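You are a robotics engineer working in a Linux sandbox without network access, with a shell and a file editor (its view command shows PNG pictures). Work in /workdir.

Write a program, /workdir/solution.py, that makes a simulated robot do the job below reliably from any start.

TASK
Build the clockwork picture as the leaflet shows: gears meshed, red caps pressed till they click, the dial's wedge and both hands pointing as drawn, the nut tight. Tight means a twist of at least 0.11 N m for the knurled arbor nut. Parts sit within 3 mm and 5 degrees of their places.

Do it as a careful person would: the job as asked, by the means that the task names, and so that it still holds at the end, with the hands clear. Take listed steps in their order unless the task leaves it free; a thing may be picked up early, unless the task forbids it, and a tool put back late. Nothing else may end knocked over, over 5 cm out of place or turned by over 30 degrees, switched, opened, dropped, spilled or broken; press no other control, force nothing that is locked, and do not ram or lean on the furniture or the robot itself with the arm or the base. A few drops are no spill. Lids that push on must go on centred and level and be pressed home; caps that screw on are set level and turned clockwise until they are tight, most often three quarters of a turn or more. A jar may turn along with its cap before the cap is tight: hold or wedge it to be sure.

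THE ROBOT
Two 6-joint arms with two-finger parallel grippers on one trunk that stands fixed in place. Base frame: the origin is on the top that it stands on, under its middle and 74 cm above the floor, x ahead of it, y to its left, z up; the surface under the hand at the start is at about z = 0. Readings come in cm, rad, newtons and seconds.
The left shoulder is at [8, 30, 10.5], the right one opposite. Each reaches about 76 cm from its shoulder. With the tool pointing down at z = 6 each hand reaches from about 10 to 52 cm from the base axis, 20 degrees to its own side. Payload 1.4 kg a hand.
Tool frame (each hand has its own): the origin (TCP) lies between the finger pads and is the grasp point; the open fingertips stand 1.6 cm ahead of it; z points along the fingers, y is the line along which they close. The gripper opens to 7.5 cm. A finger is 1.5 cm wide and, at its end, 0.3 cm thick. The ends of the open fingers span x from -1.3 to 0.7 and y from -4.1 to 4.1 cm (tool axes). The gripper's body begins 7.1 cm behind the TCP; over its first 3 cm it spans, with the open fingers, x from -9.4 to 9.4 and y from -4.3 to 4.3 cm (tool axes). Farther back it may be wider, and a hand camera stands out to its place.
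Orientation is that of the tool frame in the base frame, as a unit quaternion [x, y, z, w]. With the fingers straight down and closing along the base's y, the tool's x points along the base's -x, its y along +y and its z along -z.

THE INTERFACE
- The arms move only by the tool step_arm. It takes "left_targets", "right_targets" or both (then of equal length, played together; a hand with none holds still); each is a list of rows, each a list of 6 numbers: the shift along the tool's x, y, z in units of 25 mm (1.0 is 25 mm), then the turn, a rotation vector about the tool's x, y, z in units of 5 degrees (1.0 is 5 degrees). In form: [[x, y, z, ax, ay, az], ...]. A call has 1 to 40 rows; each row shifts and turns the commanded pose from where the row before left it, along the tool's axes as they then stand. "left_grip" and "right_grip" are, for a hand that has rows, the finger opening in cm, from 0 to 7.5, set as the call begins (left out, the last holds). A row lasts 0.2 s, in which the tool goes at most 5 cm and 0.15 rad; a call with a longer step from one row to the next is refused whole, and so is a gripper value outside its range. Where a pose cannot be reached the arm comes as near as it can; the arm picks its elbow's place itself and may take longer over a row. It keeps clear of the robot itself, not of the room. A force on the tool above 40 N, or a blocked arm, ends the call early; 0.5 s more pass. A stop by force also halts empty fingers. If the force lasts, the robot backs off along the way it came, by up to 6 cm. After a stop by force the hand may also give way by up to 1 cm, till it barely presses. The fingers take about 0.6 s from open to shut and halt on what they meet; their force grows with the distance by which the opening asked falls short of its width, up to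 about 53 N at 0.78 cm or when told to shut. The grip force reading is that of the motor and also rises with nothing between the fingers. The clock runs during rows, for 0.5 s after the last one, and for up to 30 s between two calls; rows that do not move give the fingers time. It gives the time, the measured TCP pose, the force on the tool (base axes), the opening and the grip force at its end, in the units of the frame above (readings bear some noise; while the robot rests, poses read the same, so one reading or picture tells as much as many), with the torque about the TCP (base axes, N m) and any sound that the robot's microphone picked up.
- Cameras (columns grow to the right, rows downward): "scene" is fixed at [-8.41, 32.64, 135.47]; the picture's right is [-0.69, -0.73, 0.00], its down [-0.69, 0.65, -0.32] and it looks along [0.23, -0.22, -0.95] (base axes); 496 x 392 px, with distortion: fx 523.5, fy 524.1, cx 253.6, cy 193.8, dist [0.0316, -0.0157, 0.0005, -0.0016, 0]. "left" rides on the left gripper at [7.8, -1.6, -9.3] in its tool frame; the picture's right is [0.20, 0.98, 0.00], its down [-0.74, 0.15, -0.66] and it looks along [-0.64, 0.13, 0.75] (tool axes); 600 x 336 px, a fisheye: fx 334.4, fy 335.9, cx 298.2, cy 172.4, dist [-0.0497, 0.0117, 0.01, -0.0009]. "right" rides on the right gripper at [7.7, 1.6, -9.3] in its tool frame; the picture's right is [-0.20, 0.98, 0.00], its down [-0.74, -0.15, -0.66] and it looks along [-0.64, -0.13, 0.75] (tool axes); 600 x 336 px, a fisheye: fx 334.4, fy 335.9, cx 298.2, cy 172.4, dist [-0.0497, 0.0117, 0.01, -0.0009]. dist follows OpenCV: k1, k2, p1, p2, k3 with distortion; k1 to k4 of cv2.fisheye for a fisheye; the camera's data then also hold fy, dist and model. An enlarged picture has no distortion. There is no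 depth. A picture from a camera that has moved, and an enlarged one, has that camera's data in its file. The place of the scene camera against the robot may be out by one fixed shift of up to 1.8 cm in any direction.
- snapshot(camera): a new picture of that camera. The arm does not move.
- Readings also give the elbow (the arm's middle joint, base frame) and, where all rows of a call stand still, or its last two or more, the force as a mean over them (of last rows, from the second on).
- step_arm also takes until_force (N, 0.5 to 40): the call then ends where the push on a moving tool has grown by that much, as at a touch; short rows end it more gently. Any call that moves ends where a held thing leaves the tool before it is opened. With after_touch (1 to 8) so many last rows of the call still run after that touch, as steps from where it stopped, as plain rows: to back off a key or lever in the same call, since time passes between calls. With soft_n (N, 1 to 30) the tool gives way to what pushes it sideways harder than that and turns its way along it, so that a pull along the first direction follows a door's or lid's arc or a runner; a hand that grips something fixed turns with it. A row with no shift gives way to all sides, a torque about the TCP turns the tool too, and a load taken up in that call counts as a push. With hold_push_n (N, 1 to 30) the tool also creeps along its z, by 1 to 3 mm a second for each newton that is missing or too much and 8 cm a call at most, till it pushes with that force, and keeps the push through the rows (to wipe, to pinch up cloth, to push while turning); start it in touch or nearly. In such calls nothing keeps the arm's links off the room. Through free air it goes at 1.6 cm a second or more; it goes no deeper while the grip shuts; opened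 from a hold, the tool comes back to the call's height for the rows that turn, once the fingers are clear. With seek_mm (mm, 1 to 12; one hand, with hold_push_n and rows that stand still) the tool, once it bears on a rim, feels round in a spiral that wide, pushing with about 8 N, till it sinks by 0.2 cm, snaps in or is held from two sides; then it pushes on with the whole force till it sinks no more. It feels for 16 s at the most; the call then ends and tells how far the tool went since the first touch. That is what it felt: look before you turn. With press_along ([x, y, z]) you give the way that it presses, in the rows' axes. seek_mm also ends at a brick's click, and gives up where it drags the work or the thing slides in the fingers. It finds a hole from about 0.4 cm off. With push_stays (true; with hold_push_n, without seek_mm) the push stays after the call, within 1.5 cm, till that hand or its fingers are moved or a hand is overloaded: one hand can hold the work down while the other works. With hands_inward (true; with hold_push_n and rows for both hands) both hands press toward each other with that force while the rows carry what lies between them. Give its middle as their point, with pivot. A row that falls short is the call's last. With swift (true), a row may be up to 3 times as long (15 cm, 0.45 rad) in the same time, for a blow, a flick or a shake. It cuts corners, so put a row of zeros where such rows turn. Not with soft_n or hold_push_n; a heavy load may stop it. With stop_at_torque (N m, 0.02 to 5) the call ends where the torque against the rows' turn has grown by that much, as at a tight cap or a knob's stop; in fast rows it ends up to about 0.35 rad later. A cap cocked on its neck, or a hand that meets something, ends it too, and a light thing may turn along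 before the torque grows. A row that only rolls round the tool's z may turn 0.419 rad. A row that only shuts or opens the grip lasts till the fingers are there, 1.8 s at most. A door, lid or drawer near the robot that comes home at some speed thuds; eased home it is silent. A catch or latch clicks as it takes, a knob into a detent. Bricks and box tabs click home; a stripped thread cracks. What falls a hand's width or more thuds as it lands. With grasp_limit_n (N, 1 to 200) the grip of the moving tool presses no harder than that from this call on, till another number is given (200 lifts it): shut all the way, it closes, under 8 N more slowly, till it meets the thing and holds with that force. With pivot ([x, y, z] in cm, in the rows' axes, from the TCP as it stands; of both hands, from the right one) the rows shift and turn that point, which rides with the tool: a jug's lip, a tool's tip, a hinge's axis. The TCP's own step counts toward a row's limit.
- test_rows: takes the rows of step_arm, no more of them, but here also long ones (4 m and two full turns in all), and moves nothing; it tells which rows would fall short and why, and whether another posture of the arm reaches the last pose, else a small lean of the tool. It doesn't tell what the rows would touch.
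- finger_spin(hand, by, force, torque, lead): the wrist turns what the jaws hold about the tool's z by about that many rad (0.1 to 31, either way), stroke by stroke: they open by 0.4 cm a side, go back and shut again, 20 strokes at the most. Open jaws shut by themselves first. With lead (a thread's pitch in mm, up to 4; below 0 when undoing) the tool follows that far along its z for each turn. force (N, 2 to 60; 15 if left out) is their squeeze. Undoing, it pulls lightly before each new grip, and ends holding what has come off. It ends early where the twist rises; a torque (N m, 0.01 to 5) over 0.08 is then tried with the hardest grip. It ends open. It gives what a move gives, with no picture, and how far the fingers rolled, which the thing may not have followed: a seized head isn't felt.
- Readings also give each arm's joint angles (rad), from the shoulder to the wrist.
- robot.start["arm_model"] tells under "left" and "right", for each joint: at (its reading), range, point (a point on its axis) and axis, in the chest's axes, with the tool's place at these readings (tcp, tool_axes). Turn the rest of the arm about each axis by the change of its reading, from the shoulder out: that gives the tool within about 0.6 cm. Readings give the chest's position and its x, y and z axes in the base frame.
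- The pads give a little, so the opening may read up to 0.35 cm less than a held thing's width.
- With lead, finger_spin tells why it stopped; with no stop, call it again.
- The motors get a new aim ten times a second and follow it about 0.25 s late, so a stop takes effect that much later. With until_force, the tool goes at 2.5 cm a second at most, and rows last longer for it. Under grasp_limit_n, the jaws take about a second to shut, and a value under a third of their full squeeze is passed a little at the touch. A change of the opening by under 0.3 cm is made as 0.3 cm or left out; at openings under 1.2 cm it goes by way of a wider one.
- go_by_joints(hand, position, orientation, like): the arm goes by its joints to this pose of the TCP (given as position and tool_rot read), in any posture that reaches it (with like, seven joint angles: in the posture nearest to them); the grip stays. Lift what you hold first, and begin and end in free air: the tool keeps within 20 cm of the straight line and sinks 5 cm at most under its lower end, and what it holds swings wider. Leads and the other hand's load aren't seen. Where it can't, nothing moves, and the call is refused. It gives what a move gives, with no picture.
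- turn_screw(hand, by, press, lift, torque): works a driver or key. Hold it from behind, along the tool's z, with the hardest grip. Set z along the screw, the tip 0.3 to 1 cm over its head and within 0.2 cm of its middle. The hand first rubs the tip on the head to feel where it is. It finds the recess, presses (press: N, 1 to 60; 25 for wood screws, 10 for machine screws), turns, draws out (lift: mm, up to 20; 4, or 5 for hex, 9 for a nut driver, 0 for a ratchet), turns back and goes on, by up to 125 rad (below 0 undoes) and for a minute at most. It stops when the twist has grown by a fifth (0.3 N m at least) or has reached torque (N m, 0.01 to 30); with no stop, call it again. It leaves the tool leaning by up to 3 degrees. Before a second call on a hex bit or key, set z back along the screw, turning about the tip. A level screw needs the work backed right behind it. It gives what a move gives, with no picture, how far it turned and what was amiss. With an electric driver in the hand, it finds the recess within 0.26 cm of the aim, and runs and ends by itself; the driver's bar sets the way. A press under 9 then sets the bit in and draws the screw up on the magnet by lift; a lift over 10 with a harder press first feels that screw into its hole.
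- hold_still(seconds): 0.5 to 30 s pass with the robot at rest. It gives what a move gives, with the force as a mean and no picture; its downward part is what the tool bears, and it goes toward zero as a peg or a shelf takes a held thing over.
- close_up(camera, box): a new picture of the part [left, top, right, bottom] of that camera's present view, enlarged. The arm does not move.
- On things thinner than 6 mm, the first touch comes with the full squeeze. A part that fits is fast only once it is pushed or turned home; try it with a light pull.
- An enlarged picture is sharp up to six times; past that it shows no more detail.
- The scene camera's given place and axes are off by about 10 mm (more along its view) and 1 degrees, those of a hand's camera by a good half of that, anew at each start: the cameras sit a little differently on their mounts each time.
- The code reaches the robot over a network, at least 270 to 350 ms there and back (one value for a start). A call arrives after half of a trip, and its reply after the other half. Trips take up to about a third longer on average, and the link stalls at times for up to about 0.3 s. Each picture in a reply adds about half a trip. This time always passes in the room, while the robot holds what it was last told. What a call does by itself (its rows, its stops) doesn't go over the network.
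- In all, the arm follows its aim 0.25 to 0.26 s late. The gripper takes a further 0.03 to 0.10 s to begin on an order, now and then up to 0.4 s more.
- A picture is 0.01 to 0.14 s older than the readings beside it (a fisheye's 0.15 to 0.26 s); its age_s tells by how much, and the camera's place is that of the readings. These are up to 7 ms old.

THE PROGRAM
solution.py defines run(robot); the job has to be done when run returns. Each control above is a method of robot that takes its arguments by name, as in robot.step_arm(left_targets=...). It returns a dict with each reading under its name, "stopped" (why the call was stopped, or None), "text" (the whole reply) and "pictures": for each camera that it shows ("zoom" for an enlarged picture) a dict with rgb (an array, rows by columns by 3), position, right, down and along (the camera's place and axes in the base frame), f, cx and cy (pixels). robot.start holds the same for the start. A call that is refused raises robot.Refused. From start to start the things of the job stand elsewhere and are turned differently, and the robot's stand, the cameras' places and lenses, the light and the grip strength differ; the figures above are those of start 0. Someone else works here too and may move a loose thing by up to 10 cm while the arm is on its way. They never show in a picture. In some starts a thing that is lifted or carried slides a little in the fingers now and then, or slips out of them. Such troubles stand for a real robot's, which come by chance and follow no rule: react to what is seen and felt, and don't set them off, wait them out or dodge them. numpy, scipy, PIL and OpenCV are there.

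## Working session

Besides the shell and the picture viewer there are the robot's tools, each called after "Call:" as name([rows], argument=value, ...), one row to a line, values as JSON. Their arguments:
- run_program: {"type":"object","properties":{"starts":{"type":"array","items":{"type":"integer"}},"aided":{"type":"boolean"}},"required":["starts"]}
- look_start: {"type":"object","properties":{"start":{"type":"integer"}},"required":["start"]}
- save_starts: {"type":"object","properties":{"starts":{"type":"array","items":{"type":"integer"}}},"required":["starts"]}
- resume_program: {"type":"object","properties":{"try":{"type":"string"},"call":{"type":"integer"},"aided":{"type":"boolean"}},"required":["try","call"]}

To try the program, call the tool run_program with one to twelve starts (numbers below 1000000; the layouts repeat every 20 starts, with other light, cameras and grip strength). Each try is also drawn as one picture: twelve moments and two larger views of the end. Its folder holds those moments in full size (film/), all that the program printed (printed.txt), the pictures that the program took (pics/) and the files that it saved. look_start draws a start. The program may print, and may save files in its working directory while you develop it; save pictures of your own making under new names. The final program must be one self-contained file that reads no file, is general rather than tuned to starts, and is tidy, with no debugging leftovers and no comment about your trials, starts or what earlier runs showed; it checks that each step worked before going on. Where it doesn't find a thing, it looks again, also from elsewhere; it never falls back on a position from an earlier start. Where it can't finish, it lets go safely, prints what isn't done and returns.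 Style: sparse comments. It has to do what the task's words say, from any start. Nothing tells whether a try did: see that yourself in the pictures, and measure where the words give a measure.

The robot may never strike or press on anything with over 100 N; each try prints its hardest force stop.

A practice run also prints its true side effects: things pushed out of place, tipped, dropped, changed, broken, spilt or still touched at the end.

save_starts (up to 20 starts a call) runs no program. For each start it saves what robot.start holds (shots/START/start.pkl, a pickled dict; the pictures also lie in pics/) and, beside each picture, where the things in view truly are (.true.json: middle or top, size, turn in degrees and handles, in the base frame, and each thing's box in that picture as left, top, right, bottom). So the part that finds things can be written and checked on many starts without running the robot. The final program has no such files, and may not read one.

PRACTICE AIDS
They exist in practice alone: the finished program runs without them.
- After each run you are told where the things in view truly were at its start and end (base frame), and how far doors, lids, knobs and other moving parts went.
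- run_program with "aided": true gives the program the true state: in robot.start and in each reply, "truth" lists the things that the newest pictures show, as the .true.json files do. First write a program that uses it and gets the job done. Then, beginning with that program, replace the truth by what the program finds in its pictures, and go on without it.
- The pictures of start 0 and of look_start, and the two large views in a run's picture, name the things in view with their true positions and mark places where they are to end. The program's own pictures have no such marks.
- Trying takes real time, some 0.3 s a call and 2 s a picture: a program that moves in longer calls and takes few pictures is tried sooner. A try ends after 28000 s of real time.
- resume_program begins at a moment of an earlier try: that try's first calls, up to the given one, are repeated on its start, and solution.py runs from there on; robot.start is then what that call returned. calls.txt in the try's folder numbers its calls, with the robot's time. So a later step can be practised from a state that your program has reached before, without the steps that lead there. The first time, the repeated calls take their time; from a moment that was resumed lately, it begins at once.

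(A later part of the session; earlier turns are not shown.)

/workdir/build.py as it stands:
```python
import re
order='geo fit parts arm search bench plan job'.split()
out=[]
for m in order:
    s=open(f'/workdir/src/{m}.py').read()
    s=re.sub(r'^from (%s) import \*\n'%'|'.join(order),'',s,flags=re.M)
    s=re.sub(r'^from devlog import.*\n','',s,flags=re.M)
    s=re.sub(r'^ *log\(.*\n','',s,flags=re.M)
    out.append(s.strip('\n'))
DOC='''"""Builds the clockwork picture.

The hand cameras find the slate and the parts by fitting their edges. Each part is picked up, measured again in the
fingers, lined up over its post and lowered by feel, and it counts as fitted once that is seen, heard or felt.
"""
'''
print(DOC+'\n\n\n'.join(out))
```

Call:
run_program(starts=[2138,2122,2127,2133], aided=true)

```text
start 2138: the program ran to its end; ended at 216 s after 124 calls; force stops 0; side effects: none; picture: runs/035_start2138/film.png
truly, at the start (base frame, cm): painted slate with axles middle [30.8, 10.4, 2.6], turned -92.0 degrees; brass gear wheel middle [29.7, 49.8, 1.4], turned 91.0 degrees; silver gear wheel middle [24.3, 39.0, 1.4], turned -90.0 degrees; copper gear wheel middle [29.2, 31.6, 1.4], turned 119.0 degrees; black gear wheel middle [39.7, 44.0, 1.2], turned 143.0 degrees; blue gear wheel middle [17.0, 44.6, 0.8], turned 174.0 degrees; clock dial middle [38.5, -8.9, 1.1], turned 133.0 degrees; black hour hand middle [25.8, -6.4, 0.8], turned 87.0 degrees; blue minute hand middle [28.6, -11.1, 1.1], turned 118.0 degrees; red axle cap middle [36.9, -28.6, 1.3], turned 75.0 degrees; red axle cap middle [20.1, -25.0, 1.3], turned -168.0 degrees; red axle cap middle [19.2, -20.9, 0.9], turned 68.0 degrees; red axle cap middle [19.3, -16.2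, 1.0], turned 58.0 degrees; knurled arbor nut middle [20.6, -6.3, 0.9], turned -105.0 degrees; gear wheel board middle [29.5, 39.5, 0.3], turned -90.0 degrees; clock parts board middle [29.5, -19.5, 0.3], turned -90.0 degrees
truly, at the end (base frame, cm): painted slate with axles middle [30.8, 10.4, 2.6], turned -92.0 degrees; brass gear wheel middle [29.9, 19.4, 2.5], turned 40.0 degrees; silver gear wheel middle [24.3, 39.0, 1.4], turned -90.0 degrees; copper gear wheel middle [29.2, 31.6, 1.4], turned 119.0 degrees; black gear wheel middle [39.7, 44.0, 1.2], turned 143.0 degrees; blue gear wheel middle [17.0, 44.6, 0.8], turned 174.0 degrees; clock dial middle [38.5, -8.9, 1.1], turned 133.0 degrees; black hour hand middle [25.8, -6.4, 0.8], turned 87.0 degrees; blue minute hand middle [28.6, -11.1, 1.1], turned 118.0 degrees; red axle cap middle [36.9, -28.6, 1.3], turned 75.0 degrees; red axle cap middle [20.1, -25.0, 1.3], turned -168.0 degrees; red axle cap middle [19.2, -20.9, 0.9], turned 68.0 degrees; red axle cap middle [29.9, 19.4, 4.0], turned 44.0 degrees; red axle cap middle [18.7, -33.2, 0.7], turned 58.0 degrees; knurled arbor nut middle [20.6, -6.3, 0.9], turned -105.0 degrees; gear wheel board middle [29.5, 39.5, 0.3], turned -90.0 degrees

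start 2122: the program ran to its end; ended at 216 s after 132 calls; force stops 0; side effects: none; picture: runs/035_start2122/film.png
truly, at the start (base frame, cm): painted slate with axles middle [31.5, -0.6, 2.6], turned 169.0 degrees; brass gear wheel middle [38.8, 32.0, 1.4], turned -90.0 degrees; silver gear wheel middle [19.3, 33.0, 0.8], turned 147.0 degrees; copper gear wheel middle [30.7, 15.3, 1.4], turned 177.0 degrees; black gear wheel middle [24.2, 15.9, 1.2], turned 93.0 degrees; blue gear wheel middle [27.4, 33.3, 1.4], turned 95.0 degrees; clock dial middle [38.4, -22.1, 1.0], turned 177.0 degrees; black hour hand middle [41.3, -35.8, 1.1], turned 179.0 degrees; blue minute hand middle [26.0, -39.6, 1.1], turned 160.0 degrees; red axle cap middle [44.4, -44.5, 0.7], turned -54.0 degrees; red axle cap middle [21.6, -24.5, 0.7], turned 29.0 degrees; red axle cap middle [30.2, -40.4, 1.3], turned 31.0 degrees; red axle cap middle [32.0, -34.7, 1.3], turned 40.0 degrees; red axle cap middle [27.7, -33.8, 1.3], turned 15.0 degrees; knurled arbor nut middle [35.9, -48.3, 1.0], turned -175.0 degrees; gear wheel board middle [34.5, 24.5, 0.3], turned -90.0 degrees
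truly, at the end (base frame, cm): painted slate with axles middle [31.5, -0.6, 2.6], turned 169.0 degrees; brass gear wheel middle [40.6, -1.1, 2.5], turned -27.0 degrees; silver gear wheel middle [19.3, 33.0, 0.8], turned 147.0 degrees; copper gear wheel middle [30.7, 15.3, 1.4], turned 177.0 degrees; black gear wheel middle [24.2, 15.9, 1.2], turned 93.0 degrees; blue gear wheel middle [27.4, 33.3, 1.4], turned 95.0 degrees; clock dial middle [38.4, -22.1, 1.0], turned 177.0 degrees; black hour hand middle [41.3, -35.7, 1.1], turned 179.0 degrees; blue minute hand middle [26.0, -39.6, 1.1], turned 160.0 degrees; red axle cap middle [44.4, -44.5, 0.7], turned -54.0 degrees; red axle cap middle [21.6, -24.5, 0.7], turned 29.0 degrees; red axle cap middle [30.2, -40.4, 1.3], turned 31.0 degrees; red axle cap middle [40.6, -1.1, 4.0], turned 177.0 degrees; red axle cap middle [27.7, -33.8, 1.3], turned 15.0 degrees; knurled arbor nut middle [35.9, -48.3, 0.9], turned -175.0 degrees; clock parts board middle [33.8, -35.2, 0.3], turned -89.0 degrees

start 2127: the program ran to its end; ended at 269 s after 152 calls; force stops 0; side effects: none; picture: runs/035_start2127/film.png
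truly, at the start (base frame, cm): painted slate with axles middle [34.8, 16.2, 2.6], turned -90.0 degrees; brass gear wheel middle [41.0, 52.3, 1.4], turned -176.0 degrees; silver gear wheel middle [21.5, 46.4, 0.8], turned -86.0 degrees; copper gear wheel middle [43.7, 36.0, 1.4], turned -91.0 degrees; black gear wheel middle [28.4, 56.8, 1.4], turned -111.0 degrees; blue gear wheel middle [29.0, 47.9, 1.4], turned 39.0 degrees; clock dial middle [23.8, -25.9, 0.9], turned -106.0 degrees; black hour hand middle [24.1, -10.4, 0.8], turned 148.0 degrees; blue minute hand middle [45.9, -12.6, 0.5], turned -89.0 degrees; red axle cap middle [35.8, -27.9, 0.9], turned -110.0 degrees; red axle cap middle [40.1, -17.2, 1.3], turned -108.0 degrees; red axle cap middle [43.3, -26.7, 1.3], turned -160.0 degrees; red axle cap middle [23.9, -16.7, 0.7], turned 47.0 degrees; red axle cap middle [36.4, -19.5, 1.3], turned 117.0 degrees; knurled arbor nut middle [26.0, -5.8, 1.2], turned 76.0 degrees; napkin middle [30.0, -40.3, 2.0], its own corners [[29.1, -31.5, 0.1], [27.7, -38.5, 0.6], [29.0, -50.7, 0.1], [38.1, -34.4, 0.1]], 24% lying open
truly, at the end (base frame, cm): painted slate with axles middle [34.8, 16.2, 2.6], turned -90.0 degrees; brass gear wheel middle [33.6, 25.2, 2.5], turned 41.0 degrees; silver gear wheel middle [21.5, 46.4, 0.8], turned -86.0 degrees; copper gear wheel middle [43.7, 36.0, 1.4], turned -91.0 degrees; black gear wheel middle [28.4, 56.8, 1.4], turned -111.0 degrees; blue gear wheel middle [29.0, 47.9, 1.4], turned 39.0 degrees; clock dial middle [23.8, -25.9, 0.9], turned -106.0 degrees; black hour hand middle [24.1, -10.4, 0.8], turned 149.0 degrees; blue minute hand middle [45.9, -12.6, 0.5], turned -89.0 degrees; red axle cap middle [35.8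, -27.9, 0.9], turned -110.0 degrees; red axle cap middle [33.6, 25.2, 4.0], turned 38.0 degrees; red axle cap middle [43.3, -26.7, 1.3], turned -160.0 degrees; red axle cap middle [23.9, -16.7, 0.7], turned 47.0 degrees; red axle cap middle [36.4, -19.5, 1.3], turned 117.0 degrees; knurled arbor nut middle [26.0, -5.8, 1.2], turned 76.0 degrees; napkin middle [30.0, -40.3, 2.0], its own corners [[29.1, -31.5, 0.1], [27.7, -38.5, 0.6], [29.0, -50.7, 0.1], [38.1, -34.4, 0.1]], 24% lying open

start 2133: the program ran to its end; ended at 214 s after 130 calls; force stops 0; side effects: none; picture: runs/035_start2133/film.png
truly, at the start (base frame, cm): painted slate with axles middle [32.2, 1.7, 2.6], turned -17.0 degrees; brass gear wheel middle [40.4, 45.5, 1.4], turned -3.0 degrees; silver gear wheel middle [30.8, 43.2, 1.4], turned 180.0 degrees; copper gear wheel middle [26.3, 32.9, 1.4], turned -102.0 degrees; black gear wheel middle [39.4, 33.5, 1.4], turned 100.0 degrees; blue gear wheel middle [22.3, 41.2, 0.8], turned 164.0 degrees; clock dial middle [28.3, -22.6, 1.1], turned -87.0 degrees; black hour hand middle [33.0, -35.1, 1.1], turned 141.0 degrees; blue minute hand middle [37.2, -17.2, 1.1], turned -150.0 degrees; red axle cap middle [23.9, -31.5, 0.7], turned 6.0 degrees; red axle cap middle [34.1, -23.9, 1.3], turned 42.0 degrees; red axle cap middle [45.2, -23.3, 0.7], turned 65.0 degrees; red axle cap middle [39.6, -34.7, 1.3], turned 12.0 degrees; red axle cap middle [25.0, -36.5, 1.3], turned 11.0 degrees; knurled arbor nut middle [30.3, -15.3, 1.2], turned -109.0 degrees; gear wheel board middle [34.5, 34.5, 0.3], turned -90.0 degrees
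truly, at the end (base frame, cm): painted slate with axles middle [32.2, 1.7, 2.6], turned -17.0 degrees; brass gear wheel middle [23.2, 3.2, 2.5], turned -81.0 degrees; silver gear wheel middle [30.8, 43.2, 1.4], turned 180.0 degrees; copper gear wheel middle [26.3, 32.9, 1.4], turned -102.0 degrees; black gear wheel middle [39.4, 33.5, 1.4], turned 100.0 degrees; blue gear wheel middle [22.3, 41.2, 0.8], turned 164.0 degrees; clock dial middle [28.3, -22.6, 1.1], turned -88.0 degrees; black hour hand middle [33.0, -35.1, 1.1], turned 141.0 degrees; blue minute hand middle [37.2, -17.2, 1.1], turned -150.0 degrees; red axle cap middle [23.9, -31.5, 0.7], turned 6.0 degrees; red axle cap middle [23.2, 3.2, 4.0], turned -178.0 degrees; red axle cap middle [45.2, -23.3, 0.7], turned 65.0 degrees; red axle cap middle [39.6, -34.7, 1.3], turned 12.0 degrees; red axle cap middle [25.0, -36.5, 1.3], turned 11.0 degrees; knurled arbor nut middle [30.3, -15.3, 1.2], turned -109.0 degrees; gear wheel board middle [34.5, 34.5, 0.3], turned -90.0 degrees
```

```bash
cd /workdir && cp sol_v19.py solution.py; for f in runs/035*/log.txt; do echo "== $f"; grep -E "SETBACK|PULLED|SNAP|FAILED|Not done|built" $f | cut -c1-150; done; sed -n '/came loose/,$p' runs/035_start2138/log.txt | grep -v "learn\|surprise\|sight\|free\|unmoved" | cut -c1-160
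```

```text
== runs/035_start2122/log.txt
100 SNAP snap
102 SETBACK the cap came loose again 
127 SNAP snap
The clockwork picture is built.
== runs/035_start2127/log.txt
126 SNAP snap
128 SETBACK the cap came loose again 
147 SNAP snap
The clockwork picture is built.
== runs/035_start2133/log.txt
103 SNAP snap
105 SETBACK the cap came loose again 
125 SNAP snap
The clockwork picture is built.
== runs/035_start2138/log.txt
80 SETBACK the hand is too near the robot itself 
98 SNAP snap
100 SETBACK the cap came loose again 
119 SNAP snap
The clockwork picture is built.
100 SETBACK the cap came loose again 
cap: the cap came loose again
100 choose cap [(60, 'l', False), (0, 'l', True), (116, 'r', False)]
101    step left 4 [29.84 18.77 9.38] F [1.00 -0.70 0.10] 2.63   t=183
102 look cap 0.75 98.05 [29.88 18.94 4.12] [-0.01 0.02 0.12] 0.00
102 choose cap [(60, 'l', False), (0, 'l', True), (124, 'r', False)]
103    step left 4 [29.79 18.92 6.95] F [-0.80 0.50 0.00] 2.63   t=186
104 look cap 0.76 98.32 [29.89 18.99 4.12] [0.02 0.05 0.00] 0.00
105    step left 6 [29.96 19.01 5.27] F [-0.20 -0.60 0.80] 2.63   t=189
105 grasp miss [-0.06 0.05 -0.00] 0.34
106    step left 4 [29.92 19.05 5.24] F [-0.42 -0.23 1.47] 1.44   t=190
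107    step left 2 [29.91 19.04 5.72] F [1.60 -1.70 0.40] 1.44   t=192
108    step left 3 [30.01 19.00 6.92] F [-0.10 -0.20 -1.30] 1.44   t=193
109 load cap 0.78 47.88 [-0.07 0.01 1.89] d [-0.12 0.01 0.04] [-0.00 -0.00 -0.00] axis [0.13 -0.00]
110    step left 4 [29.82 19.00 7.60] F [0.30 -0.40 0.30] 1.44   t=196
112 load cap 0.77 47.68 [-0.07 0.01 1.90] d [-0.01 -0.00 0.01] [0.00 -0.00 0.00] axis [0.13 -0.00]
112 off [-0.02 0.06 2.43] [-0.34 -0.25 0.02]
113    step left 5 [29.77 19.01 6.35] F [-0.30 0.70 0.80] 1.44   t=199
115 load cap 0.78 48.36 [-0.08 0.01 1.92] d [-0.01 0.00 0.01] [-0.00 -0.00 -0.00] axis [0.13 -0.00]
115 off [-0.07 0.06 1.15] [0.03 -0.00 -0.18]
116    step left 6 [29.84 18.92 5.32] F [0.50 -0.50 1.00] 1.44   t=202
118 load cap 0.79 48.23 [-0.07 0.01 1.89] d [0.01 -0.00 -0.02] [0.00 -0.00 0.00] axis [0.13 -0.00]
118 off [0.02 0.05 0.13] [0.36 0.44 0.24]
118 PECK cap 0 [0.02 0.05 0.13] 
119    step left 6 [29.82 18.92 5.05] F [2.12 -1.31 14.21] 1.44  heard: snap t=205
119 SNAP snap
120    step left 4 [29.78 18.91 5.10] F [0.26 -0.22 0.80] 2.63   t=208
121    step left 5 [29.85 18.88 6.92] F [0.10 -0.50 -1.60] 2.63   t=209
122    step left 8 [21.65 17.20 15.14] F [0.98 -0.80 0.64] 0.00   t=212
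124    step left 11 [26.03 36.36 13.14] F [0.10 0.68 0.51] 0.00   t=216
The clockwork picture is built.
```

```bash
cd /workdir && cp -r src src_v20 && python build.py > solution.py && cp solution.py sol_v20.py && python lint.py; diff sol_v19.py solution.py; python -c "import solution"; awk 'length>125' solution.py | wc -l; grep -n "open(\|log(\|devlog\|truth\|pickle" solution.py
```

```text
1104c1104,1105
<             if known or not (self.missing(kind) or kind is CAP) or not 11 < distance < 54 or norm(spot) < 10:
---
>             within_reach = (7.5 if thorough else 11) < distance < 54 and norm(spot) > 10
>             if known or not (self.missing(kind) or kind is CAP) or not within_reach:
1442c1443,1445
<         if miss[2] < (-0.95 if kind is CAP else -0.45):
---
>         leaning = angle(hold[:3, 2], -UP) > 15 * DEG
>         spare = min(0.5, 0.2 * len(self.planner.blocked) if leaning else 0.5)
>         if miss[2] < -0.45 - spare * (kind is CAP):
1638a1642,1644
>         def is_home():
>             return arm.heard.count("snap") > arm.heard.count("pop")
> 
1642c1648
<             if "snap" not in arm.heard:
---
>             if not is_home():
1644c1650
<         if "snap" not in arm.heard:
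---
>         if not is_home():
1647a1654,1657
>         if not is_home():
>             self.bench.fitted.pop()
>             self.bench.remember(CAP, self.bench.slate @ seat)
>             raise Setback("the cap came loose again")
0
783:        warmth = np.log(sample[:, 0] / sample[:, 2])
Traceback (most recent call last):
  File "/workdir/lint.py", line 2, in <module>
    src=open(sys.argv[1]).read(); t=ast.parse(src)
             ~~~~~~~~^^^
IndexError: list index out of range
```

Call:
run_program(starts=[9032,9033,9034,9035,9036,9037,9038,9039,9040,9041,9042,9043], aided=false)

```text
start 9032: the program ran to its end; ended at 903 s after 487 calls; force stops 0; side effects: none; picture: runs/036_start9032/film.png
truly, at the start (base frame, cm): painted slate with axles middle [34.2, 6.2, 2.6], turned -93.0 degrees; brass gear wheel middle [44.5, 45.0, 1.4], turned 29.0 degrees; silver gear wheel middle [30.4, 34.1, 1.4], turned -89.0 degrees; copper gear wheel middle [42.8, 33.8, 1.4], turned 170.0 degrees; black gear wheel middle [31.9, 47.0, 1.4], turned -114.0 degrees; blue gear wheel middle [16.8, 40.9, 0.8], turned 166.0 degrees; clock dial middle [45.4, -19.4, 0.9], turned -157.0 degrees; black hour hand middle [37.9, -12.7, 1.1], turned -73.0 degrees; blue minute hand middle [46.0, -36.0, 0.5], turned -65.0 degrees; red axle cap middle [25.7, -37.9, 0.7], turned 97.0 degrees; red axle cap middle [34.0, -18.8, 1.3], turned 172.0 degrees; red axle cap middle [25.8, -24.3, 1.3], turned 51.0 degrees; red axle cap middle [25.7, -30.2, 1.3], turned -43.0 degrees; red axle cap middle [28.9, -10.9, 1.3], turned -162.0 degrees; knurled arbor nut middle [32.3, -25.1, 1.2], turned 32.0 degrees; gear wheel board middle [35.6, 34.7, 0.3], turned -89.0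 degrees
truly, at the end (base frame, cm): painted slate with axles middle [34.2, 6.2, 2.6], turned -93.0 degrees; brass gear wheel middle [33.5, 15.2, 2.5], turned -107.0 degrees; silver gear wheel middle [30.3, 11.2, 2.5], turned -122.0 degrees; copper gear wheel middle [33.0, 7.6, 2.5], turned 42.0 degrees; black gear wheel middle [34.3, 3.5, 2.5], turned 135.0 degrees; blue gear wheel middle [31.5, 0.9, 2.5], turned 140.0 degrees; clock dial middle [37.9, -3.3, 2.0], turned -93.0 degrees; black hour hand middle [37.9, -3.9, 2.9], turned 176.0 degrees; blue minute hand middle [38.0, -2.3, 3.8], turned -4.0 degrees; red axle cap middle [31.5, 0.9, 4.0], turned 170.0 degrees; red axle cap middle [30.3, 11.2, 4.0], turned 3.0 degrees; red axle cap middle [33.0, 7.6, 4.0], turned -133.0 degrees; red axle cap middle [34.2, 3.5, 4.0], turned 96.0 degrees; red axle cap middle [33.5, 15.2, 4.0], turned -26.0 degrees; knurled arbor nut middle [37.9, -3.3, 4.9], turned -18.0 degrees; gear wheel board middle [35.6, 34.7, 0.3], turned -89.0 degrees
The clockwork picture is built.

start 9033: the program ran to its end; ended at 1448 s after 821 calls; force stops 0; side effects: none; picture: runs/036_start9033/film.png
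truly, at the start (base frame, cm): painted slate with axles middle [32.2, 1.7, 2.6], turned -17.0 degrees; brass gear wheel middle [40.4, 45.5, 1.4], turned -3.0 degrees; silver gear wheel middle [30.8, 43.2, 1.4], turned 180.0 degrees; copper gear wheel middle [26.3, 32.9, 1.4], turned -102.0 degrees; black gear wheel middle [39.4, 33.5, 1.4], turned 100.0 degrees; blue gear wheel middle [22.3, 41.2, 0.8], turned 164.0 degrees; clock dial middle [28.3, -22.6, 1.1], turned -87.0 degrees; black hour hand middle [33.0, -35.1, 1.1], turned 141.0 degrees; blue minute hand middle [37.2, -17.2, 1.1], turned -150.0 degrees; red axle cap middle [23.9, -31.5, 0.7], turned 6.0 degrees; red axle cap middle [34.1, -23.9, 1.3], turned 42.0 degrees; red axle cap middle [45.2, -23.3, 0.7], turned 65.0 degrees; red axle cap middle [39.6, -34.7, 1.3], turned 12.0 degrees; red axle cap middle [25.0, -36.5, 1.3], turned 11.0 degrees; knurled arbor nut middle [30.3, -15.3, 1.2], turned -109.0 degrees; gear wheel board middle [34.5, 34.5, 0.3], turned -90.0 degrees
truly, at the end (base frame, cm): painted slate with axles middle [32.1, 1.8, 2.6], turned -17.0 degrees; brass gear wheel middle [23.2, 3.3, 2.5], turned -84.0 degrees; silver gear wheel middle [26.3, -0.8, 2.5], turned 83.0 degrees; copper gear wheel middle [30.5, 0.9, 2.5], turned -167.0 degrees; black gear wheel middle [34.7, 1.2, 2.5], turned 77.0 degrees; blue gear wheel middle [36.7, -2.1, 2.5], turned -30.0 degrees; clock dial middle [42.1, 3.2, 2.0], turned -17.0 degrees; knurled arbor nut middle [42.2, 3.2, 4.9], turned 83.0 degrees; gear wheel board middle [34.5, 34.5, 0.3], turned -90.0 degrees; napkin middle [30.0, -50.3, 2.0], its own corners [[29.1, -41.5, 0.1], [27.7, -48.5, 0.6], [29.0, -60.7, 0.1], [38.1, -44.4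, 0.1]], 24% lying open; clock parts board middle [34.5, -24.5, 0.3], turned -90.0 degrees; rumpled yellow t-shirt middle [29.0, 62.4, 2.8], its own corners (two of the hem, then the upper outer ends) [[22.7, 64.2, 0.2], [25.6, 55.5, 0.2], [28.6, 52.8, 0.1], [24.6, 70.6, 0.1]], the middle of its top edge [38.9, 60.3, 0.2], 20% lying open; red ribbon reel middle [62.5, -40.0, 1.2], turned -90.0 degrees; clockwork leaflet middle [61.6, 13.1, 13.3], turned -95.0 degrees
The clockwork picture is built.

start 9034: the program ran to its end; ended at 1333 s after 681 calls; force stops 0; side effects: none; picture: runs/036_start9034/film.png
truly, at the start (base frame, cm): painted slate with axles middle [35.0, 16.3, 2.6], turned -92.0 degrees; brass gear wheel middle [39.1, 54.9, 1.4], turned 71.0 degrees; silver gear wheel middle [12.6, 44.3, 0.8], turned 85.0 degrees; copper gear wheel middle [39.3, 37.0, 1.4], turned -90.0 degrees; black gear wheel middle [41.8, 44.3, 1.4], turned 115.0 degrees; blue gear wheel middle [28.9, 48.1, 1.4], turned 5.0 degrees; clock dial middle [38.5, -6.5, 1.1], turned 180.0 degrees; black hour hand middle [32.8, -13.4, 1.1], turned 72.0 degrees; blue minute hand middle [40.8, -17.9, 1.1], turned -90.0 degrees; red axle cap middle [28.1, -24.1, 1.3], turned 128.0 degrees; red axle cap middle [27.0, -18.9, 1.3], turned -8.0 degrees; red axle cap middle [28.1, 0.5, 0.7], turned -94.0 degrees; red axle cap middle [45.4, -6.7, 0.7], turned 129.0 degrees; red axle cap middle [43.0, -12.6, 1.3], turned 56.0 degrees; knurled arbor nut middle [44.8, -23.6, 0.9], turned -99.0 degrees; napkin middle [30.0, -40.3, 2.0], its own corners [[29.1, -31.5, 0.1], [27.7, -38.5, 0.6], [29.0, -50.7, 0.1], [38.1, -34.4, 0.1]], 24% lying open
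truly, at the end (base frame, cm): painted slate with axles middle [35.0, 16.3, 2.6], turned -92.0 degrees; brass gear wheel middle [34.0, 25.3, 2.5], turned -26.0 degrees; silver gear wheel middle [30.9, 21.2, 2.5], turned 65.0 degrees; copper gear wheel middle [33.7, 17.6, 2.5], turned -119.0 degrees; black gear wheel middle [35.1, 13.6, 2.5], turned -38.0 degrees; blue gear wheel middle [32.5, 10.9, 2.5], turned -77.0 degrees; clock dial middle [39.0, 7.0, 2.0], turned -91.0 degrees; black hour hand middle [39.0, 6.2, 2.9], turned 178.0 degrees; blue minute hand middle [39.0, 7.9, 3.8], turned -2.0 degrees; red axle cap middle [35.1, 13.6, 4.0], turned -133.0 degrees; red axle cap middle [33.8, 17.6, 4.0], turned 103.0 degrees; red axle cap middle [32.5, 10.9, 4.0], turned -138.0 degrees; red axle cap middle [34.0, 25.3, 4.0], turned 173.0 degrees; red axle cap middle [30.9, 21.2, 4.0], turned 102.0 degrees; knurled arbor nut middle [39.0, 7.0, 4.9], turned 174.0 degrees; napkin middle [30.0, -40.3, 2.0], its own corners [[29.1, -31.5, 0.1], [27.7, -38.5, 0.6], [29.0, -50.7, 0.1], [38.1, -34.4, 0.1]], 24% lying open
brass gear: the brass gear left the fingers
blue gear: the blue gear is not where it was
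cap: the cap left the fingers
nut: the nut left the fingers
The clockwork picture is built.

start 9035: the program ran to its end; ended at 1117 s after 623 calls; force stops 0; side effects: none; picture: runs/036_start9035/film.png
truly, at the start (base frame, cm): painted slate with axles middle [35.3, 6.7, 2.6], turned -89.0 degrees; brass gear wheel middle [42.8, 46.0, 1.4], turned 92.0 degrees; silver gear wheel middle [24.6, 34.5, 1.3], turned 175.0 degrees; copper gear wheel middle [43.7, 33.4, 1.4], turned -12.0 degrees; black gear wheel middle [31.6, 25.9, 1.4], turned -89.0 degrees; blue gear wheel middle [16.4, 42.3, 0.8], turned -12.0 degrees; clock dial middle [36.3, -12.9, 1.1], turned -86.0 degrees; black hour hand middle [23.5, -29.3, 0.5], turned 38.0 degrees; blue minute hand middle [28.2, -22.0, 1.1], turned -23.0 degrees; red axle cap middle [33.1, -32.1, 1.3], turned 74.0 degrees; red axle cap middle [43.6, -20.5, 1.3], turned -158.0 degrees; red axle cap middle [29.0, -34.5, 1.3], turned 155.0 degrees; red axle cap middle [25.7, -12.4, 1.3], turned -72.0 degrees; red axle cap middle [31.8, -20.5, 1.3], turned 92.0 degrees; knurled arbor nut middle [33.0, -26.1, 1.2], turned 17.0 degrees; gear wheel board middle [34.5, 34.5, 0.3], turned -90.0 degrees
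truly, at the end (base frame, cm): painted slate with axles middle [35.3, 6.7, 2.6], turned -89.0 degrees; brass gear wheel middle [33.9, 15.7, 2.5], turned -23.0 degrees; silver gear wheel middle [31.1, 11.5, 2.5], turned -172.0 degrees; copper gear wheel middle [34.0, 8.0, 2.5], turned -139.0 degrees; black gear wheel middle [35.6, 4.1, 2.5], turned -176.0 degrees; blue gear wheel middle [33.1, 1.2, 2.5], turned -28.0 degrees; clock dial middle [39.7, -2.4, 2.0], turned -89.0 degrees; black hour hand middle [39.8, -3.1, 2.9], turned -179.0 degrees; blue minute hand middle [39.8, -1.5, 3.8], turned 1.0 degrees; red axle cap middle [35.6, 4.1, 4.0], turned -55.0 degrees; red axle cap middle [34.0, 8.0, 4.0], turned -123.0 degrees; red axle cap middle [33.1, 1.2, 4.0], turned 135.0 degrees; red axle cap middle [33.9, 15.7, 4.0], turned 76.0 degrees; red axle cap middle [31.0, 11.4, 4.0], turned 80.0 degrees; knurled arbor nut middle [39.8, -2.4, 4.9], turned -54.0 degrees; gear wheel board middle [34.5, 34.5, 0.3], turned -90.0 degrees
hour hand: the fingers do not get round the hour hand
hour hand: the fingers do not get round the hour hand
The clockwork picture is built.

start 9036: the program ran to its end; ended at 1026 s after 522 calls; force stops 0; side effects: none; picture: runs/036_start9036/film.png
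truly, at the start (base frame, cm): painted slate with axles middle [29.5, 0.0, 2.6], turned -90.0 degrees; brass gear wheel middle [35.9, 30.4, 1.4], turned 157.0 degrees; silver gear wheel middle [15.8, 31.4, 0.8], turned -144.0 degrees; copper gear wheel middle [38.3, 19.1, 1.4], turned -161.0 degrees; black gear wheel middle [27.8, 22.3, 1.4], turned -104.0 degrees; blue gear wheel middle [24.3, 37.0, 1.4], turned -90.0 degrees; clock dial middle [33.6, -25.3, 1.1], turned -79.0 degrees; black hour hand middle [28.7, -40.2, 1.1], turned 140.0 degrees; blue minute hand middle [21.4, -38.1, 1.1], turned 23.0 degrees; red axle cap middle [29.4, -16.1, 0.7], turned -165.0 degrees; red axle cap middle [36.4, -16.6, 1.0], turned -170.0 degrees; red axle cap middle [26.1, -23.2, 1.3], turned 50.0 degrees; red axle cap middle [41.8, -38.4, 0.7], turned 106.0 degrees; red axle cap middle [23.7, -32.9, 1.3], turned 118.0 degrees; knurled arbor nut middle [28.4, -34.2, 1.2], turned 115.0 degrees; clock parts board middle [30.2, -29.6, 0.3], turned -93.0 degrees
truly, at the end (base frame, cm): painted slate with axles middle [29.5, 0.0, 2.6], turned -90.0 degrees; brass gear wheel middle [28.3, 9.0, 2.5], turned 106.0 degrees; silver gear wheel middle [25.4, 4.8, 2.5], turned -174.0 degrees; copper gear wheel middle [28.3, 1.4, 2.5], turned -138.0 degrees; black gear wheel middle [29.7, -2.6, 2.5], turned -147.0 degrees; blue gear wheel middle [27.2, -5.4, 2.5], turned 119.0 degrees; clock dial middle [33.8, -9.2, 2.0], turned -90.0 degrees; black hour hand middle [33.8, -9.9, 2.9], turned -180.0 degrees; blue minute hand middle [33.8, -8.2, 3.8], turned 0.0 degrees; red axle cap middle [28.3, 9.0, 4.0], turned -133.0 degrees; red axle cap middle [28.3, 1.3, 4.0], turned -42.0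 degrees; red axle cap middle [25.4, 4.8, 4.0], turned 106.0 degrees; red axle cap middle [27.2, -5.5, 4.0], turned -24.0 degrees; red axle cap middle [29.7, -2.6, 4.0], turned -136.0 degrees; knurled arbor nut middle [33.8, -9.2, 4.9], turned 161.0 degrees; clock parts board middle [30.2, -29.6, 0.3], turned -93.0 degrees
brass gear: the brass gear left the fingers
The clockwork picture is built.

start 9037: the program ran to its end; ended at 966 s after 502 calls; force stops 0; side effects: none; picture: runs/036_start9037/film.png
truly, at the start (base frame, cm): painted slate with axles middle [31.3, 9.5, 2.6], turned -87.0 degrees; brass gear wheel middle [39.4, 49.5, 1.4], turned -151.0 degrees; silver gear wheel middle [8.3, 47.5, 0.8], turned 18.0 degrees; copper gear wheel middle [37.5, 29.7, 1.4], turned 103.0 degrees; black gear wheel middle [20.9, 28.6, 1.4], turned -171.0 degrees; blue gear wheel middle [25.4, 44.1, 1.4], turned 55.0 degrees; clock dial middle [33.9, -11.3, 1.1], turned -17.0 degrees; black hour hand middle [20.0, -23.7, 1.1], turned 176.0 degrees; blue minute hand middle [18.9, -10.2, 0.8], turned 115.0 degrees; red axle cap middle [25.9, -25.5, 1.3], turned 37.0 degrees; red axle cap middle [30.9, -21.7, 1.3], turned 87.0 degrees; red axle cap middle [20.8, -31.1, 1.3], turned -152.0 degrees; red axle cap middle [36.7, -28.4, 1.3], turned -134.0 degrees; red axle cap middle [39.3, -17.5, 1.0], turned -85.0 degrees; knurled arbor nut middle [34.8, -33.3, 1.2], turned -150.0 degrees; gear wheel board middle [30.1, 39.6, 0.3], turned -91.0 degrees
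truly, at the end (base frame, cm): painted slate with axles middle [31.3, 9.5, 2.6], turned -87.0 degrees; brass gear wheel middle [29.6, 18.5, 2.5], turned 93.0 degrees; silver gear wheel middle [26.9, 14.1, 2.5], turned 160.0 degrees; copper gear wheel middle [30.0, 10.8, 2.5], turned 125.0 degrees; black gear wheel middle [31.6, 6.9, 2.5], turned -178.0 degrees; blue gear wheel middle [29.3, 3.9, 2.5], turned -23.0 degrees; clock dial middle [36.0, 0.5, 2.0], turned -88.0 degrees; black hour hand middle [36.0, -0.2, 2.9], turned -178.0 degrees; blue minute hand middle [36.0, 1.5, 3.8], turned 2.0 degrees; red axle cap middle [30.0, 10.8, 4.0], turned -152.0 degrees; red axle cap middle [29.7, 18.4, 4.0], turned 125.0 degrees; red axle cap middle [29.3, 3.9, 4.0], turned -22.0 degrees; red axle cap middle [31.7, 6.9, 4.0], turned -87.0 degrees; red axle cap middle [26.9, 14.1, 4.0], turned 26.0 degrees; knurled arbor nut middle [36.1, 0.5, 4.9], turned -54.0 degrees; gear wheel board middle [30.1, 39.6, 0.3], turned -91.0 degrees
The clockwork picture is built.

start 9038: the program ran to its end; ended at 1005 s after 511 calls; force stops 0; side effects: none; picture: runs/036_start9038/film.png
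truly, at the start (base frame, cm): painted slate with axles middle [30.8, 10.4, 2.6], turned -92.0 degrees; brass gear wheel middle [29.7, 49.8, 1.4], turned 91.0 degrees; silver gear wheel middle [24.3, 39.0, 1.4], turned -90.0 degrees; copper gear wheel middle [29.2, 31.6, 1.4], turned 119.0 degrees; black gear wheel middle [39.7, 44.0, 1.2], turned 143.0 degrees; blue gear wheel middle [17.0, 44.6, 0.8], turned 174.0 degrees; clock dial middle [38.5, -8.9, 1.1], turned 133.0 degrees; black hour hand middle [25.8, -6.4, 0.8], turned 87.0 degrees; blue minute hand middle [28.6, -11.1, 1.1], turned 118.0 degrees; red axle cap middle [36.9, -28.6, 1.3], turned 75.0 degrees; red axle cap middle [20.1, -25.0, 1.3], turned -168.0 degrees; red axle cap middle [19.2, -20.9, 0.9], turned 68.0 degrees; red axle cap middle [19.3, -16.2, 1.0], turned 58.0 degrees; red axle cap middle [18.7, -33.2, 0.7], turned 58.0 degrees; knurled arbor nut middle [20.6, -6.3, 0.9], turned -105.0 degrees; gear wheel board middle [29.5, 39.5, 0.3], turned -90.0 degrees
truly, at the end (base frame, cm): painted slate with axles middle [30.8, 10.4, 2.6], turned -92.0 degrees; brass gear wheel middle [29.9, 19.4, 2.5], turned 39.0 degrees; silver gear wheel middle [26.8, 15.3, 2.5], turned 125.0 degrees; copper gear wheel middle [29.6, 11.7, 2.5], turned 80.0 degrees; black gear wheel middle [31.0, 7.7, 2.5], turned 178.0 degrees; blue gear wheel middle [28.4, 5.0, 2.5], turned 138.0 degrees; clock dial middle [34.9, 1.0, 2.0], turned -91.0 degrees; black hour hand middle [34.8, 0.3, 2.9], turned 178.0 degrees; blue minute hand middle [34.9, 2.0, 3.8], turned -2.0 degrees; red axle cap middle [31.0, 7.7, 4.0], turned -147.0 degrees; red axle cap middle [26.8, 15.3, 4.0], turned -16.0 degrees; red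 axle cap middle [29.6, 11.7, 4.0], turned 34.0 degrees; red axle cap middle [29.9, 19.4, 4.0], turned 45.0 degrees; red axle cap middle [28.4, 5.0, 4.0], turned -97.0 degrees; knurled arbor nut middle [34.9, 1.0, 4.9], turned -80.0 degrees; gear wheel board middle [29.5, 39.5, 0.3], turned -90.0 degrees
The clockwork picture is built.

start 9039: the program ran to its end; ended at 1297 s after 690 calls; force stops 0; side effects: none; picture: runs/036_start9039/film.png
truly, at the start (base frame, cm): painted slate with axles middle [26.1, 4.7, 2.6], turned 3.0 degrees; brass gear wheel middle [37.8, 46.7, 1.4], turned 57.0 degrees; silver gear wheel middle [25.0, 40.4, 1.4], turned 93.0 degrees; copper gear wheel middle [36.6, 29.2, 1.4], turned -65.0 degrees; black gear wheel middle [28.4, 34.4, 1.4], turned 21.0 degrees; blue gear wheel middle [12.9, 46.4, 0.8], turned -133.0 degrees; clock dial middle [37.7, -9.9, 1.1], turned -148.0 degrees; black hour hand middle [19.0, -29.4, 0.7], turned 138.0 degrees; blue minute hand middle [38.7, -29.3, 1.1], turned 175.0 degrees; red axle cap middle [27.6, -19.2, 1.3], turned 144.0 degrees; red axle cap middle [41.8, -24.2, 0.7], turned -124.0 degrees; red axle cap middle [34.1, -30.3, 1.3], turned 82.0 degrees; red axle cap middle [28.6, -28.9, 1.3], turned 10.0 degrees; red axle cap middle [20.4, -19.8, 1.3], turned -78.0 degrees; knurled arbor nut middle [25.1, -9.0, 1.2], turned -164.0 degrees; gear wheel board middle [29.5, 39.5, 0.3], turned -90.0 degrees
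truly, at the end (base frame, cm): painted slate with axles middle [26.1, 4.7, 2.6], turned 3.0 degrees; brass gear wheel middle [17.1, 3.0, 2.5], turned -79.0 degrees; silver gear wheel middle [21.6, 0.3, 2.5], turned 9.0 degrees; copper gear wheel middle [24.8, 3.4, 2.5], turned -124.0 degrees; black gear wheel middle [28.8, 5.0, 2.5], turned -56.0 degrees; blue gear wheel middle [31.7, 2.7, 2.5], turned 68.0 degrees; clock dial middle [35.1, 9.4, 2.0], turned 3.0 degrees; black hour hand middle [35.7, 9.5, 2.9], turned -87.0 degrees; blue minute hand middle [34.1, 9.4, 3.8], turned -88.0 degrees; red axle cap middle [21.5, 0.3, 4.0], turned -160.0 degrees; red axle cap middle [28.7, 5.0, 4.0], turned -5.0 degrees; red axle cap middle [31.7, 2.6, 4.0], turned 15.0 degrees; red axle cap middle [24.8, 3.4, 4.0], turned 67.0 degrees; red axle cap middle [17.2, 3.0, 4.0], turned -94.0 degrees; knurled arbor nut middle [35.0, 9.4, 4.9], turned 163.0 degrees; gear wheel board middle [29.5, 39.5, 0.3], turned -90.0 degrees
cap: the cap left the fingers
minute hand: the minute hand left the fingers
minute hand: the minute hand is not where it was
minute hand: the minute hand is not where it was
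minute hand: the minute hand is not where it was
minute hand: the minute hand is not where it was
minute hand: the minute hand is not where it was
minute hand: the minute hand is not where it was
The clockwork picture is built.

start 9040: the program ran to its end; ended at 1110 s after 564 calls; force stops 0; side effects: none; picture: runs/036_start9040/film.png
truly, at the start (base frame, cm): painted slate with axles middle [29.1, 0.2, 2.6], turned -87.0 degrees; brass gear wheel middle [40.3, 30.7, 1.2], turned 85.0 degrees; silver gear wheel middle [17.0, 32.1, 0.8], turned 179.0 degrees; copper gear wheel middle [40.1, 40.7, 1.2], turned -28.0 degrees; black gear wheel middle [24.3, 24.3, 1.4], turned -26.0 degrees; blue gear wheel middle [24.3, 37.0, 1.4], turned -90.0 degrees; clock dial middle [30.1, -18.4, 1.1], turned 172.0 degrees; black hour hand middle [28.3, -41.8, 1.1], turned 130.0 degrees; blue minute hand middle [38.7, -38.8, 1.4], turned 103.0 degrees; red axle cap middle [20.7, -32.8, 1.3], turned 103.0 degrees; red axle cap middle [17.2, -41.9, 0.7], turned 66.0 degrees; red axle cap middle [40.2, -32.0, 0.7], turned -179.0 degrees; red axle cap middle [27.9, -29.1, 1.3], turned -169.0 degrees; red axle cap middle [36.9, -26.7, 1.3], turned 95.0 degrees; knurled arbor nut middle [39.9, -18.7, 0.7], turned -147.0 degrees; gear wheel board middle [29.5, 29.5, 0.3], turned -90.0 degrees
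truly, at the end (base frame, cm): painted slate with axles middle [20.1, 1.9, 2.6], turned -88.0 degrees; brass gear wheel middle [18.6, 10.9, 2.5], turned 27.0 degrees; copper gear wheel middle [18.8, 3.2, 2.5], turned -176.0 degrees; black gear wheel middle [20.4, -0.7, 2.5], turned -35.0 degrees; blue gear wheel middle [18.0, -3.6, 2.5], turned -144.0 degrees; clock dial middle [24.7, -7.1, 2.0], turned -88.0 degrees; black hour hand middle [24.8, -7.8, 2.9], turned -178.0 degrees; blue minute hand middle [24.7, -6.2, 3.8], turned 2.0 degrees; red axle cap middle [18.0, -3.6, 4.0], turned 132.0 degrees; red axle cap middle [20.4, -0.7, 4.0], turned -26.0 degrees; knurled arbor nut middle [24.7, -7.1, 4.9], turned 144.0 degrees; clock parts board middle [29.5, -29.5, 0.3], turned -90.0 degrees; gear wheel board middle [29.5, 29.5, 0.3], turned -90.0 degrees; napkin middle [24.7, -55.1, 1.5], its own corners [[24.0, -45.5, 0.2], [22.8, -53.4, 0.4], [24.0, -65.9, 0.1], [33.6, -49.8, 0.1]], 24% lying open; rumpled yellow t-shirt middle [24.0, 57.4, 2.8], its own corners (two of the hem, then the upper outer ends) [[17.7, 59.2, 0.2], [20.6, 50.5, 0.2], [23.6, 47.8, 0.1], [19.6, 65.6, 0.1]], the middle of its top edge [33.9, 55.3, 0.2], 20% lying open; red ribbon reel middle [57.5, -45.0, 1.2], turned -90.0 degrees
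blue gear: the blue gear left the fingers
The clockwork picture is built.

start 9041: the program ran to its end; ended at 1018 s after 526 calls; force stops 0; side effects: none; picture: runs/036_start9041/film.png
truly, at the start (base frame, cm): painted slate with axles middle [26.1, 14.4, 2.6], turned 170.0 degrees; brass gear wheel middle [38.0, 48.3, 1.4], turned -104.0 degrees; silver gear wheel middle [25.6, 41.7, 1.4], turned 5.0 degrees; copper gear wheel middle [25.1, 30.4, 1.4], turned -105.0 degrees; black gear wheel middle [39.5, 35.3, 1.3], turned -111.0 degrees; blue gear wheel middle [16.6, 48.2, 0.8], turned -116.0 degrees; clock dial middle [34.0, -6.7, 1.0], turned 98.0 degrees; black hour hand middle [33.4, -26.2, 1.1], turned -91.0 degrees; blue minute hand middle [28.0, -19.0, 1.1], turned 64.0 degrees; red axle cap middle [27.8, -8.6, 1.3], turned -136.0 degrees; red axle cap middle [29.0, -27.9, 1.3], turned -68.0 degrees; knurled arbor nut middle [38.3, -22.8, 1.2], turned 88.0 degrees; gear wheel board middle [29.5, 39.5, 0.3], turned -90.0 degrees; clock parts board middle [29.5, -19.5, 0.3], turned -90.0 degrees; clockwork leaflet middle [56.9, 16.3, 13.3], turned -88.0 degrees; red ribbon reel middle [57.5, -35.0, 1.2], turned -90.0 degrees
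truly, at the end (base frame, cm): painted slate with axles middle [26.1, 14.4, 2.6], turned 170.0 degrees; brass gear wheel middle [35.2, 14.0, 2.5], turned -173.0 degrees; silver gear wheel middle [31.5, 17.6, 2.5], turned -66.0 degrees; copper gear wheel middle [27.7, 15.4, 2.5], turned 165.0 degrees; black gear wheel middle [23.5, 14.6, 2.5], turned -69.0 degrees; clock dial middle [16.3, 11.7, 2.0], turned 170.0 degrees; black hour hand middle [15.7, 11.8, 2.9], turned 80.0 degrees; blue minute hand middle [17.3, 11.5, 3.8], turned -100.0 degrees; knurled arbor nut middle [16.3, 11.7, 4.9], turned 10.0 degrees; napkin middle [25.0, -45.3, 2.0], its own corners [[24.1, -36.5, 0.1], [22.7, -43.5, 0.6], [24.0, -55.7, 0.1], [33.1, -39.4, 0.1]], 24% lying open; gear wheel board middle [29.5, 39.5, 0.3], turned -90.0 degrees; clock parts board middle [29.4, -19.6, 0.3], turned -90.0 degrees; rumpled yellow t-shirt middle [24.0, 67.4, 2.8], its own corners (two of the hem, then the upper outer ends) [[17.7, 69.2, 0.2], [20.6, 60.5, 0.2], [23.6, 57.8, 0.1], [19.6, 75.6, 0.1]], the middle of its top edge [33.9, 65.3, 0.2], 20% lying open; clockwork leaflet middle [56.9, 16.3, 13.3], turned -88.0 degrees; red ribbon reel middle [57.5, -35.0, 1.2], turned -90.0 degrees; cone of jute string middle [64.5, -51.0, 6.1], turned 90.0 degrees
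The clockwork picture is built.

start 9042: the program ran to its end; ended at 1160 s after 681 calls; force stops 0; side effects: none; picture: runs/036_start9042/film.png
truly, at the start (base frame, cm): painted slate with axles middle [31.5, -0.6, 2.6], turned 169.0 degrees; brass gear wheel middle [38.8, 32.0, 1.4], turned -90.0 degrees; silver gear wheel middle [19.3, 33.0, 0.8], turned 147.0 degrees; copper gear wheel middle [30.7, 15.3, 1.4], turned 177.0 degrees; black gear wheel middle [24.2, 15.9, 1.2], turned 93.0 degrees; blue gear wheel middle [27.4, 33.3, 1.4], turned 95.0 degrees; clock dial middle [38.4, -22.1, 1.0], turned 177.0 degrees; black hour hand middle [41.3, -35.8, 1.1], turned 179.0 degrees; blue minute hand middle [26.0, -39.6, 1.1], turned 160.0 degrees; red axle cap middle [44.4, -44.5, 0.7], turned -54.0 degrees; red axle cap middle [21.6, -24.5, 0.7], turned 29.0 degrees; red axle cap middle [30.2, -40.4, 1.3], turned 31.0 degrees; red axle cap middle [32.0, -34.7, 1.3], turned 40.0 degrees; red axle cap middle [27.7, -33.8, 1.3], turned 15.0 degrees; knurled arbor nut middle [35.9, -48.3, 1.0], turned -175.0 degrees; clock parts board middle [33.8, -35.2, 0.3], turned -89.0 degrees
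truly, at the end (base frame, cm): painted slate with axles middle [24.6, -0.6, 2.6], turned 165.0 degrees; brass gear wheel middle [33.6, -1.9, 2.5], turned -146.0 degrees; silver gear wheel middle [30.3, 2.1, 2.5], turned 140.0 degrees; copper gear wheel middle [26.2, 0.2, 2.5], turned 159.0 degrees; black gear wheel middle [22.0, -0.1, 2.5], turned 34.0 degrees; blue gear wheel middle [20.0, 3.1, 2.5], turned -59.0 degrees; clock dial middle [14.6, -2.3, 2.0], turned 164.0 degrees; black hour hand middle [13.9, -2.1, 2.9], turned 74.0 degrees; blue minute hand middle [15.5, -2.6, 3.8], turned -106.0 degrees; red axle cap middle [30.3, 2.1, 4.0], turned 176.0 degrees; red axle cap middle [33.6, -1.9, 4.0], turned 77.0 degrees; knurled arbor nut middle [14.6, -2.3, 4.9], turned -17.0 degrees; clock parts board middle [33.8, -35.2, 0.3], turned -89.0 degrees; rumpled yellow t-shirt middle [29.0, 52.4, 2.8], its own corners (two of the hem, then the upper outer ends) [[22.7, 54.2, 0.2], [25.6, 45.5, 0.2], [28.6, 42.8, 0.1], [24.6, 60.6, 0.1]], the middle of its top edge [38.9, 50.3, 0.2], 20% lying open; gear wheel board middle [34.5, 24.5, 0.3], turned -90.0 degrees; napkin middle [30.0, -60.2, 1.9], its own corners [[29.1, -51.5, 0.1], [27.7, -58.5, 0.6], [29.0, -70.7, 0.1], [38.2, -54.4, 0.1]], 24% lying open
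The clockwork picture is built.

start 9043: the program ran to its end; ended at 927 s after 481 calls; force stops 0; side effects: none; picture: runs/036_start9043/film.png
truly, at the start (base frame, cm): painted slate with axles middle [24.2, 14.4, 2.6], turned -88.0 degrees; brass gear wheel middle [31.0, 52.7, 1.4], turned -117.0 degrees; silver gear wheel middle [8.4, 49.7, 0.8], turned 21.0 degrees; copper gear wheel middle [21.8, 35.2, 1.4], turned -69.0 degrees; black gear wheel middle [29.5, 37.2, 1.4], turned -124.0 degrees; blue gear wheel middle [19.6, 49.5, 1.4], turned 88.0 degrees; clock dial middle [27.9, -8.2, 1.1], turned 165.0 degrees; black hour hand middle [22.1, -19.4, 1.1], turned 102.0 degrees; blue minute hand middle [28.8, -17.7, 1.1], turned 70.0 degrees; red axle cap middle [20.4, -14.5, 1.3], turned 9.0 degrees; red axle cap middle [15.6, -13.2, 1.3], turned 43.0 degrees; red axle cap middle [31.8, -28.2, 0.7], turned -176.0 degrees; red axle cap middle [22.5, -25.9, 1.3], turned -135.0 degrees; red axle cap middle [21.7, -10.0, 1.3], turned -111.0 degrees; knurled arbor nut middle [34.9, -11.2, 0.7], turned 63.0 degrees; clockwork leaflet middle [49.7, 16.3, 13.3], turned -87.0 degrees
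truly, at the end (base frame, cm): painted slate with axles middle [24.3, 14.4, 2.6], turned -88.0 degrees; brass gear wheel middle [22.8, 23.4, 2.5], turned -154.0 degrees; silver gear wheel middle [19.9, 19.1, 2.5], turned -82.0 degrees; copper gear wheel middle [23.0, 15.7, 2.5], turned -175.0 degrees; black gear wheel middle [24.5, 11.8, 2.5], turned 143.0 degrees; blue gear wheel middle [22.1, 8.9, 2.5], turned 1.0 degrees; clock dial middle [28.8, 5.4, 2.0], turned -88.0 degrees; black hour hand middle [28.9, 4.7, 2.9], turned -178.0 degrees; blue minute hand middle [28.8, 6.3, 3.8], turned 1.0 degrees; red axle cap middle [23.0, 15.7, 4.0], turned 167.0 degrees; red axle cap middle [20.0, 19.1, 4.0], turned 72.0 degrees; red axle cap middle [22.1, 8.9, 4.0], turned 119.0 degrees; red axle cap middle [24.6, 11.8, 4.0], turned 84.0 degrees; red axle cap middle [22.8, 23.4, 4.0], turned -100.0 degrees; knurled arbor nut middle [28.8, 5.3, 4.9], turned 74.0 degrees; napkin middle [20.0, -40.3, 2.0], its own corners [[19.1, -31.5, 0.1], [17.7, -38.5, 0.6], [19.0, -50.7, 0.1], [28.1, -34.4, 0.1]], 24% lying open
The clockwork picture is built.
```

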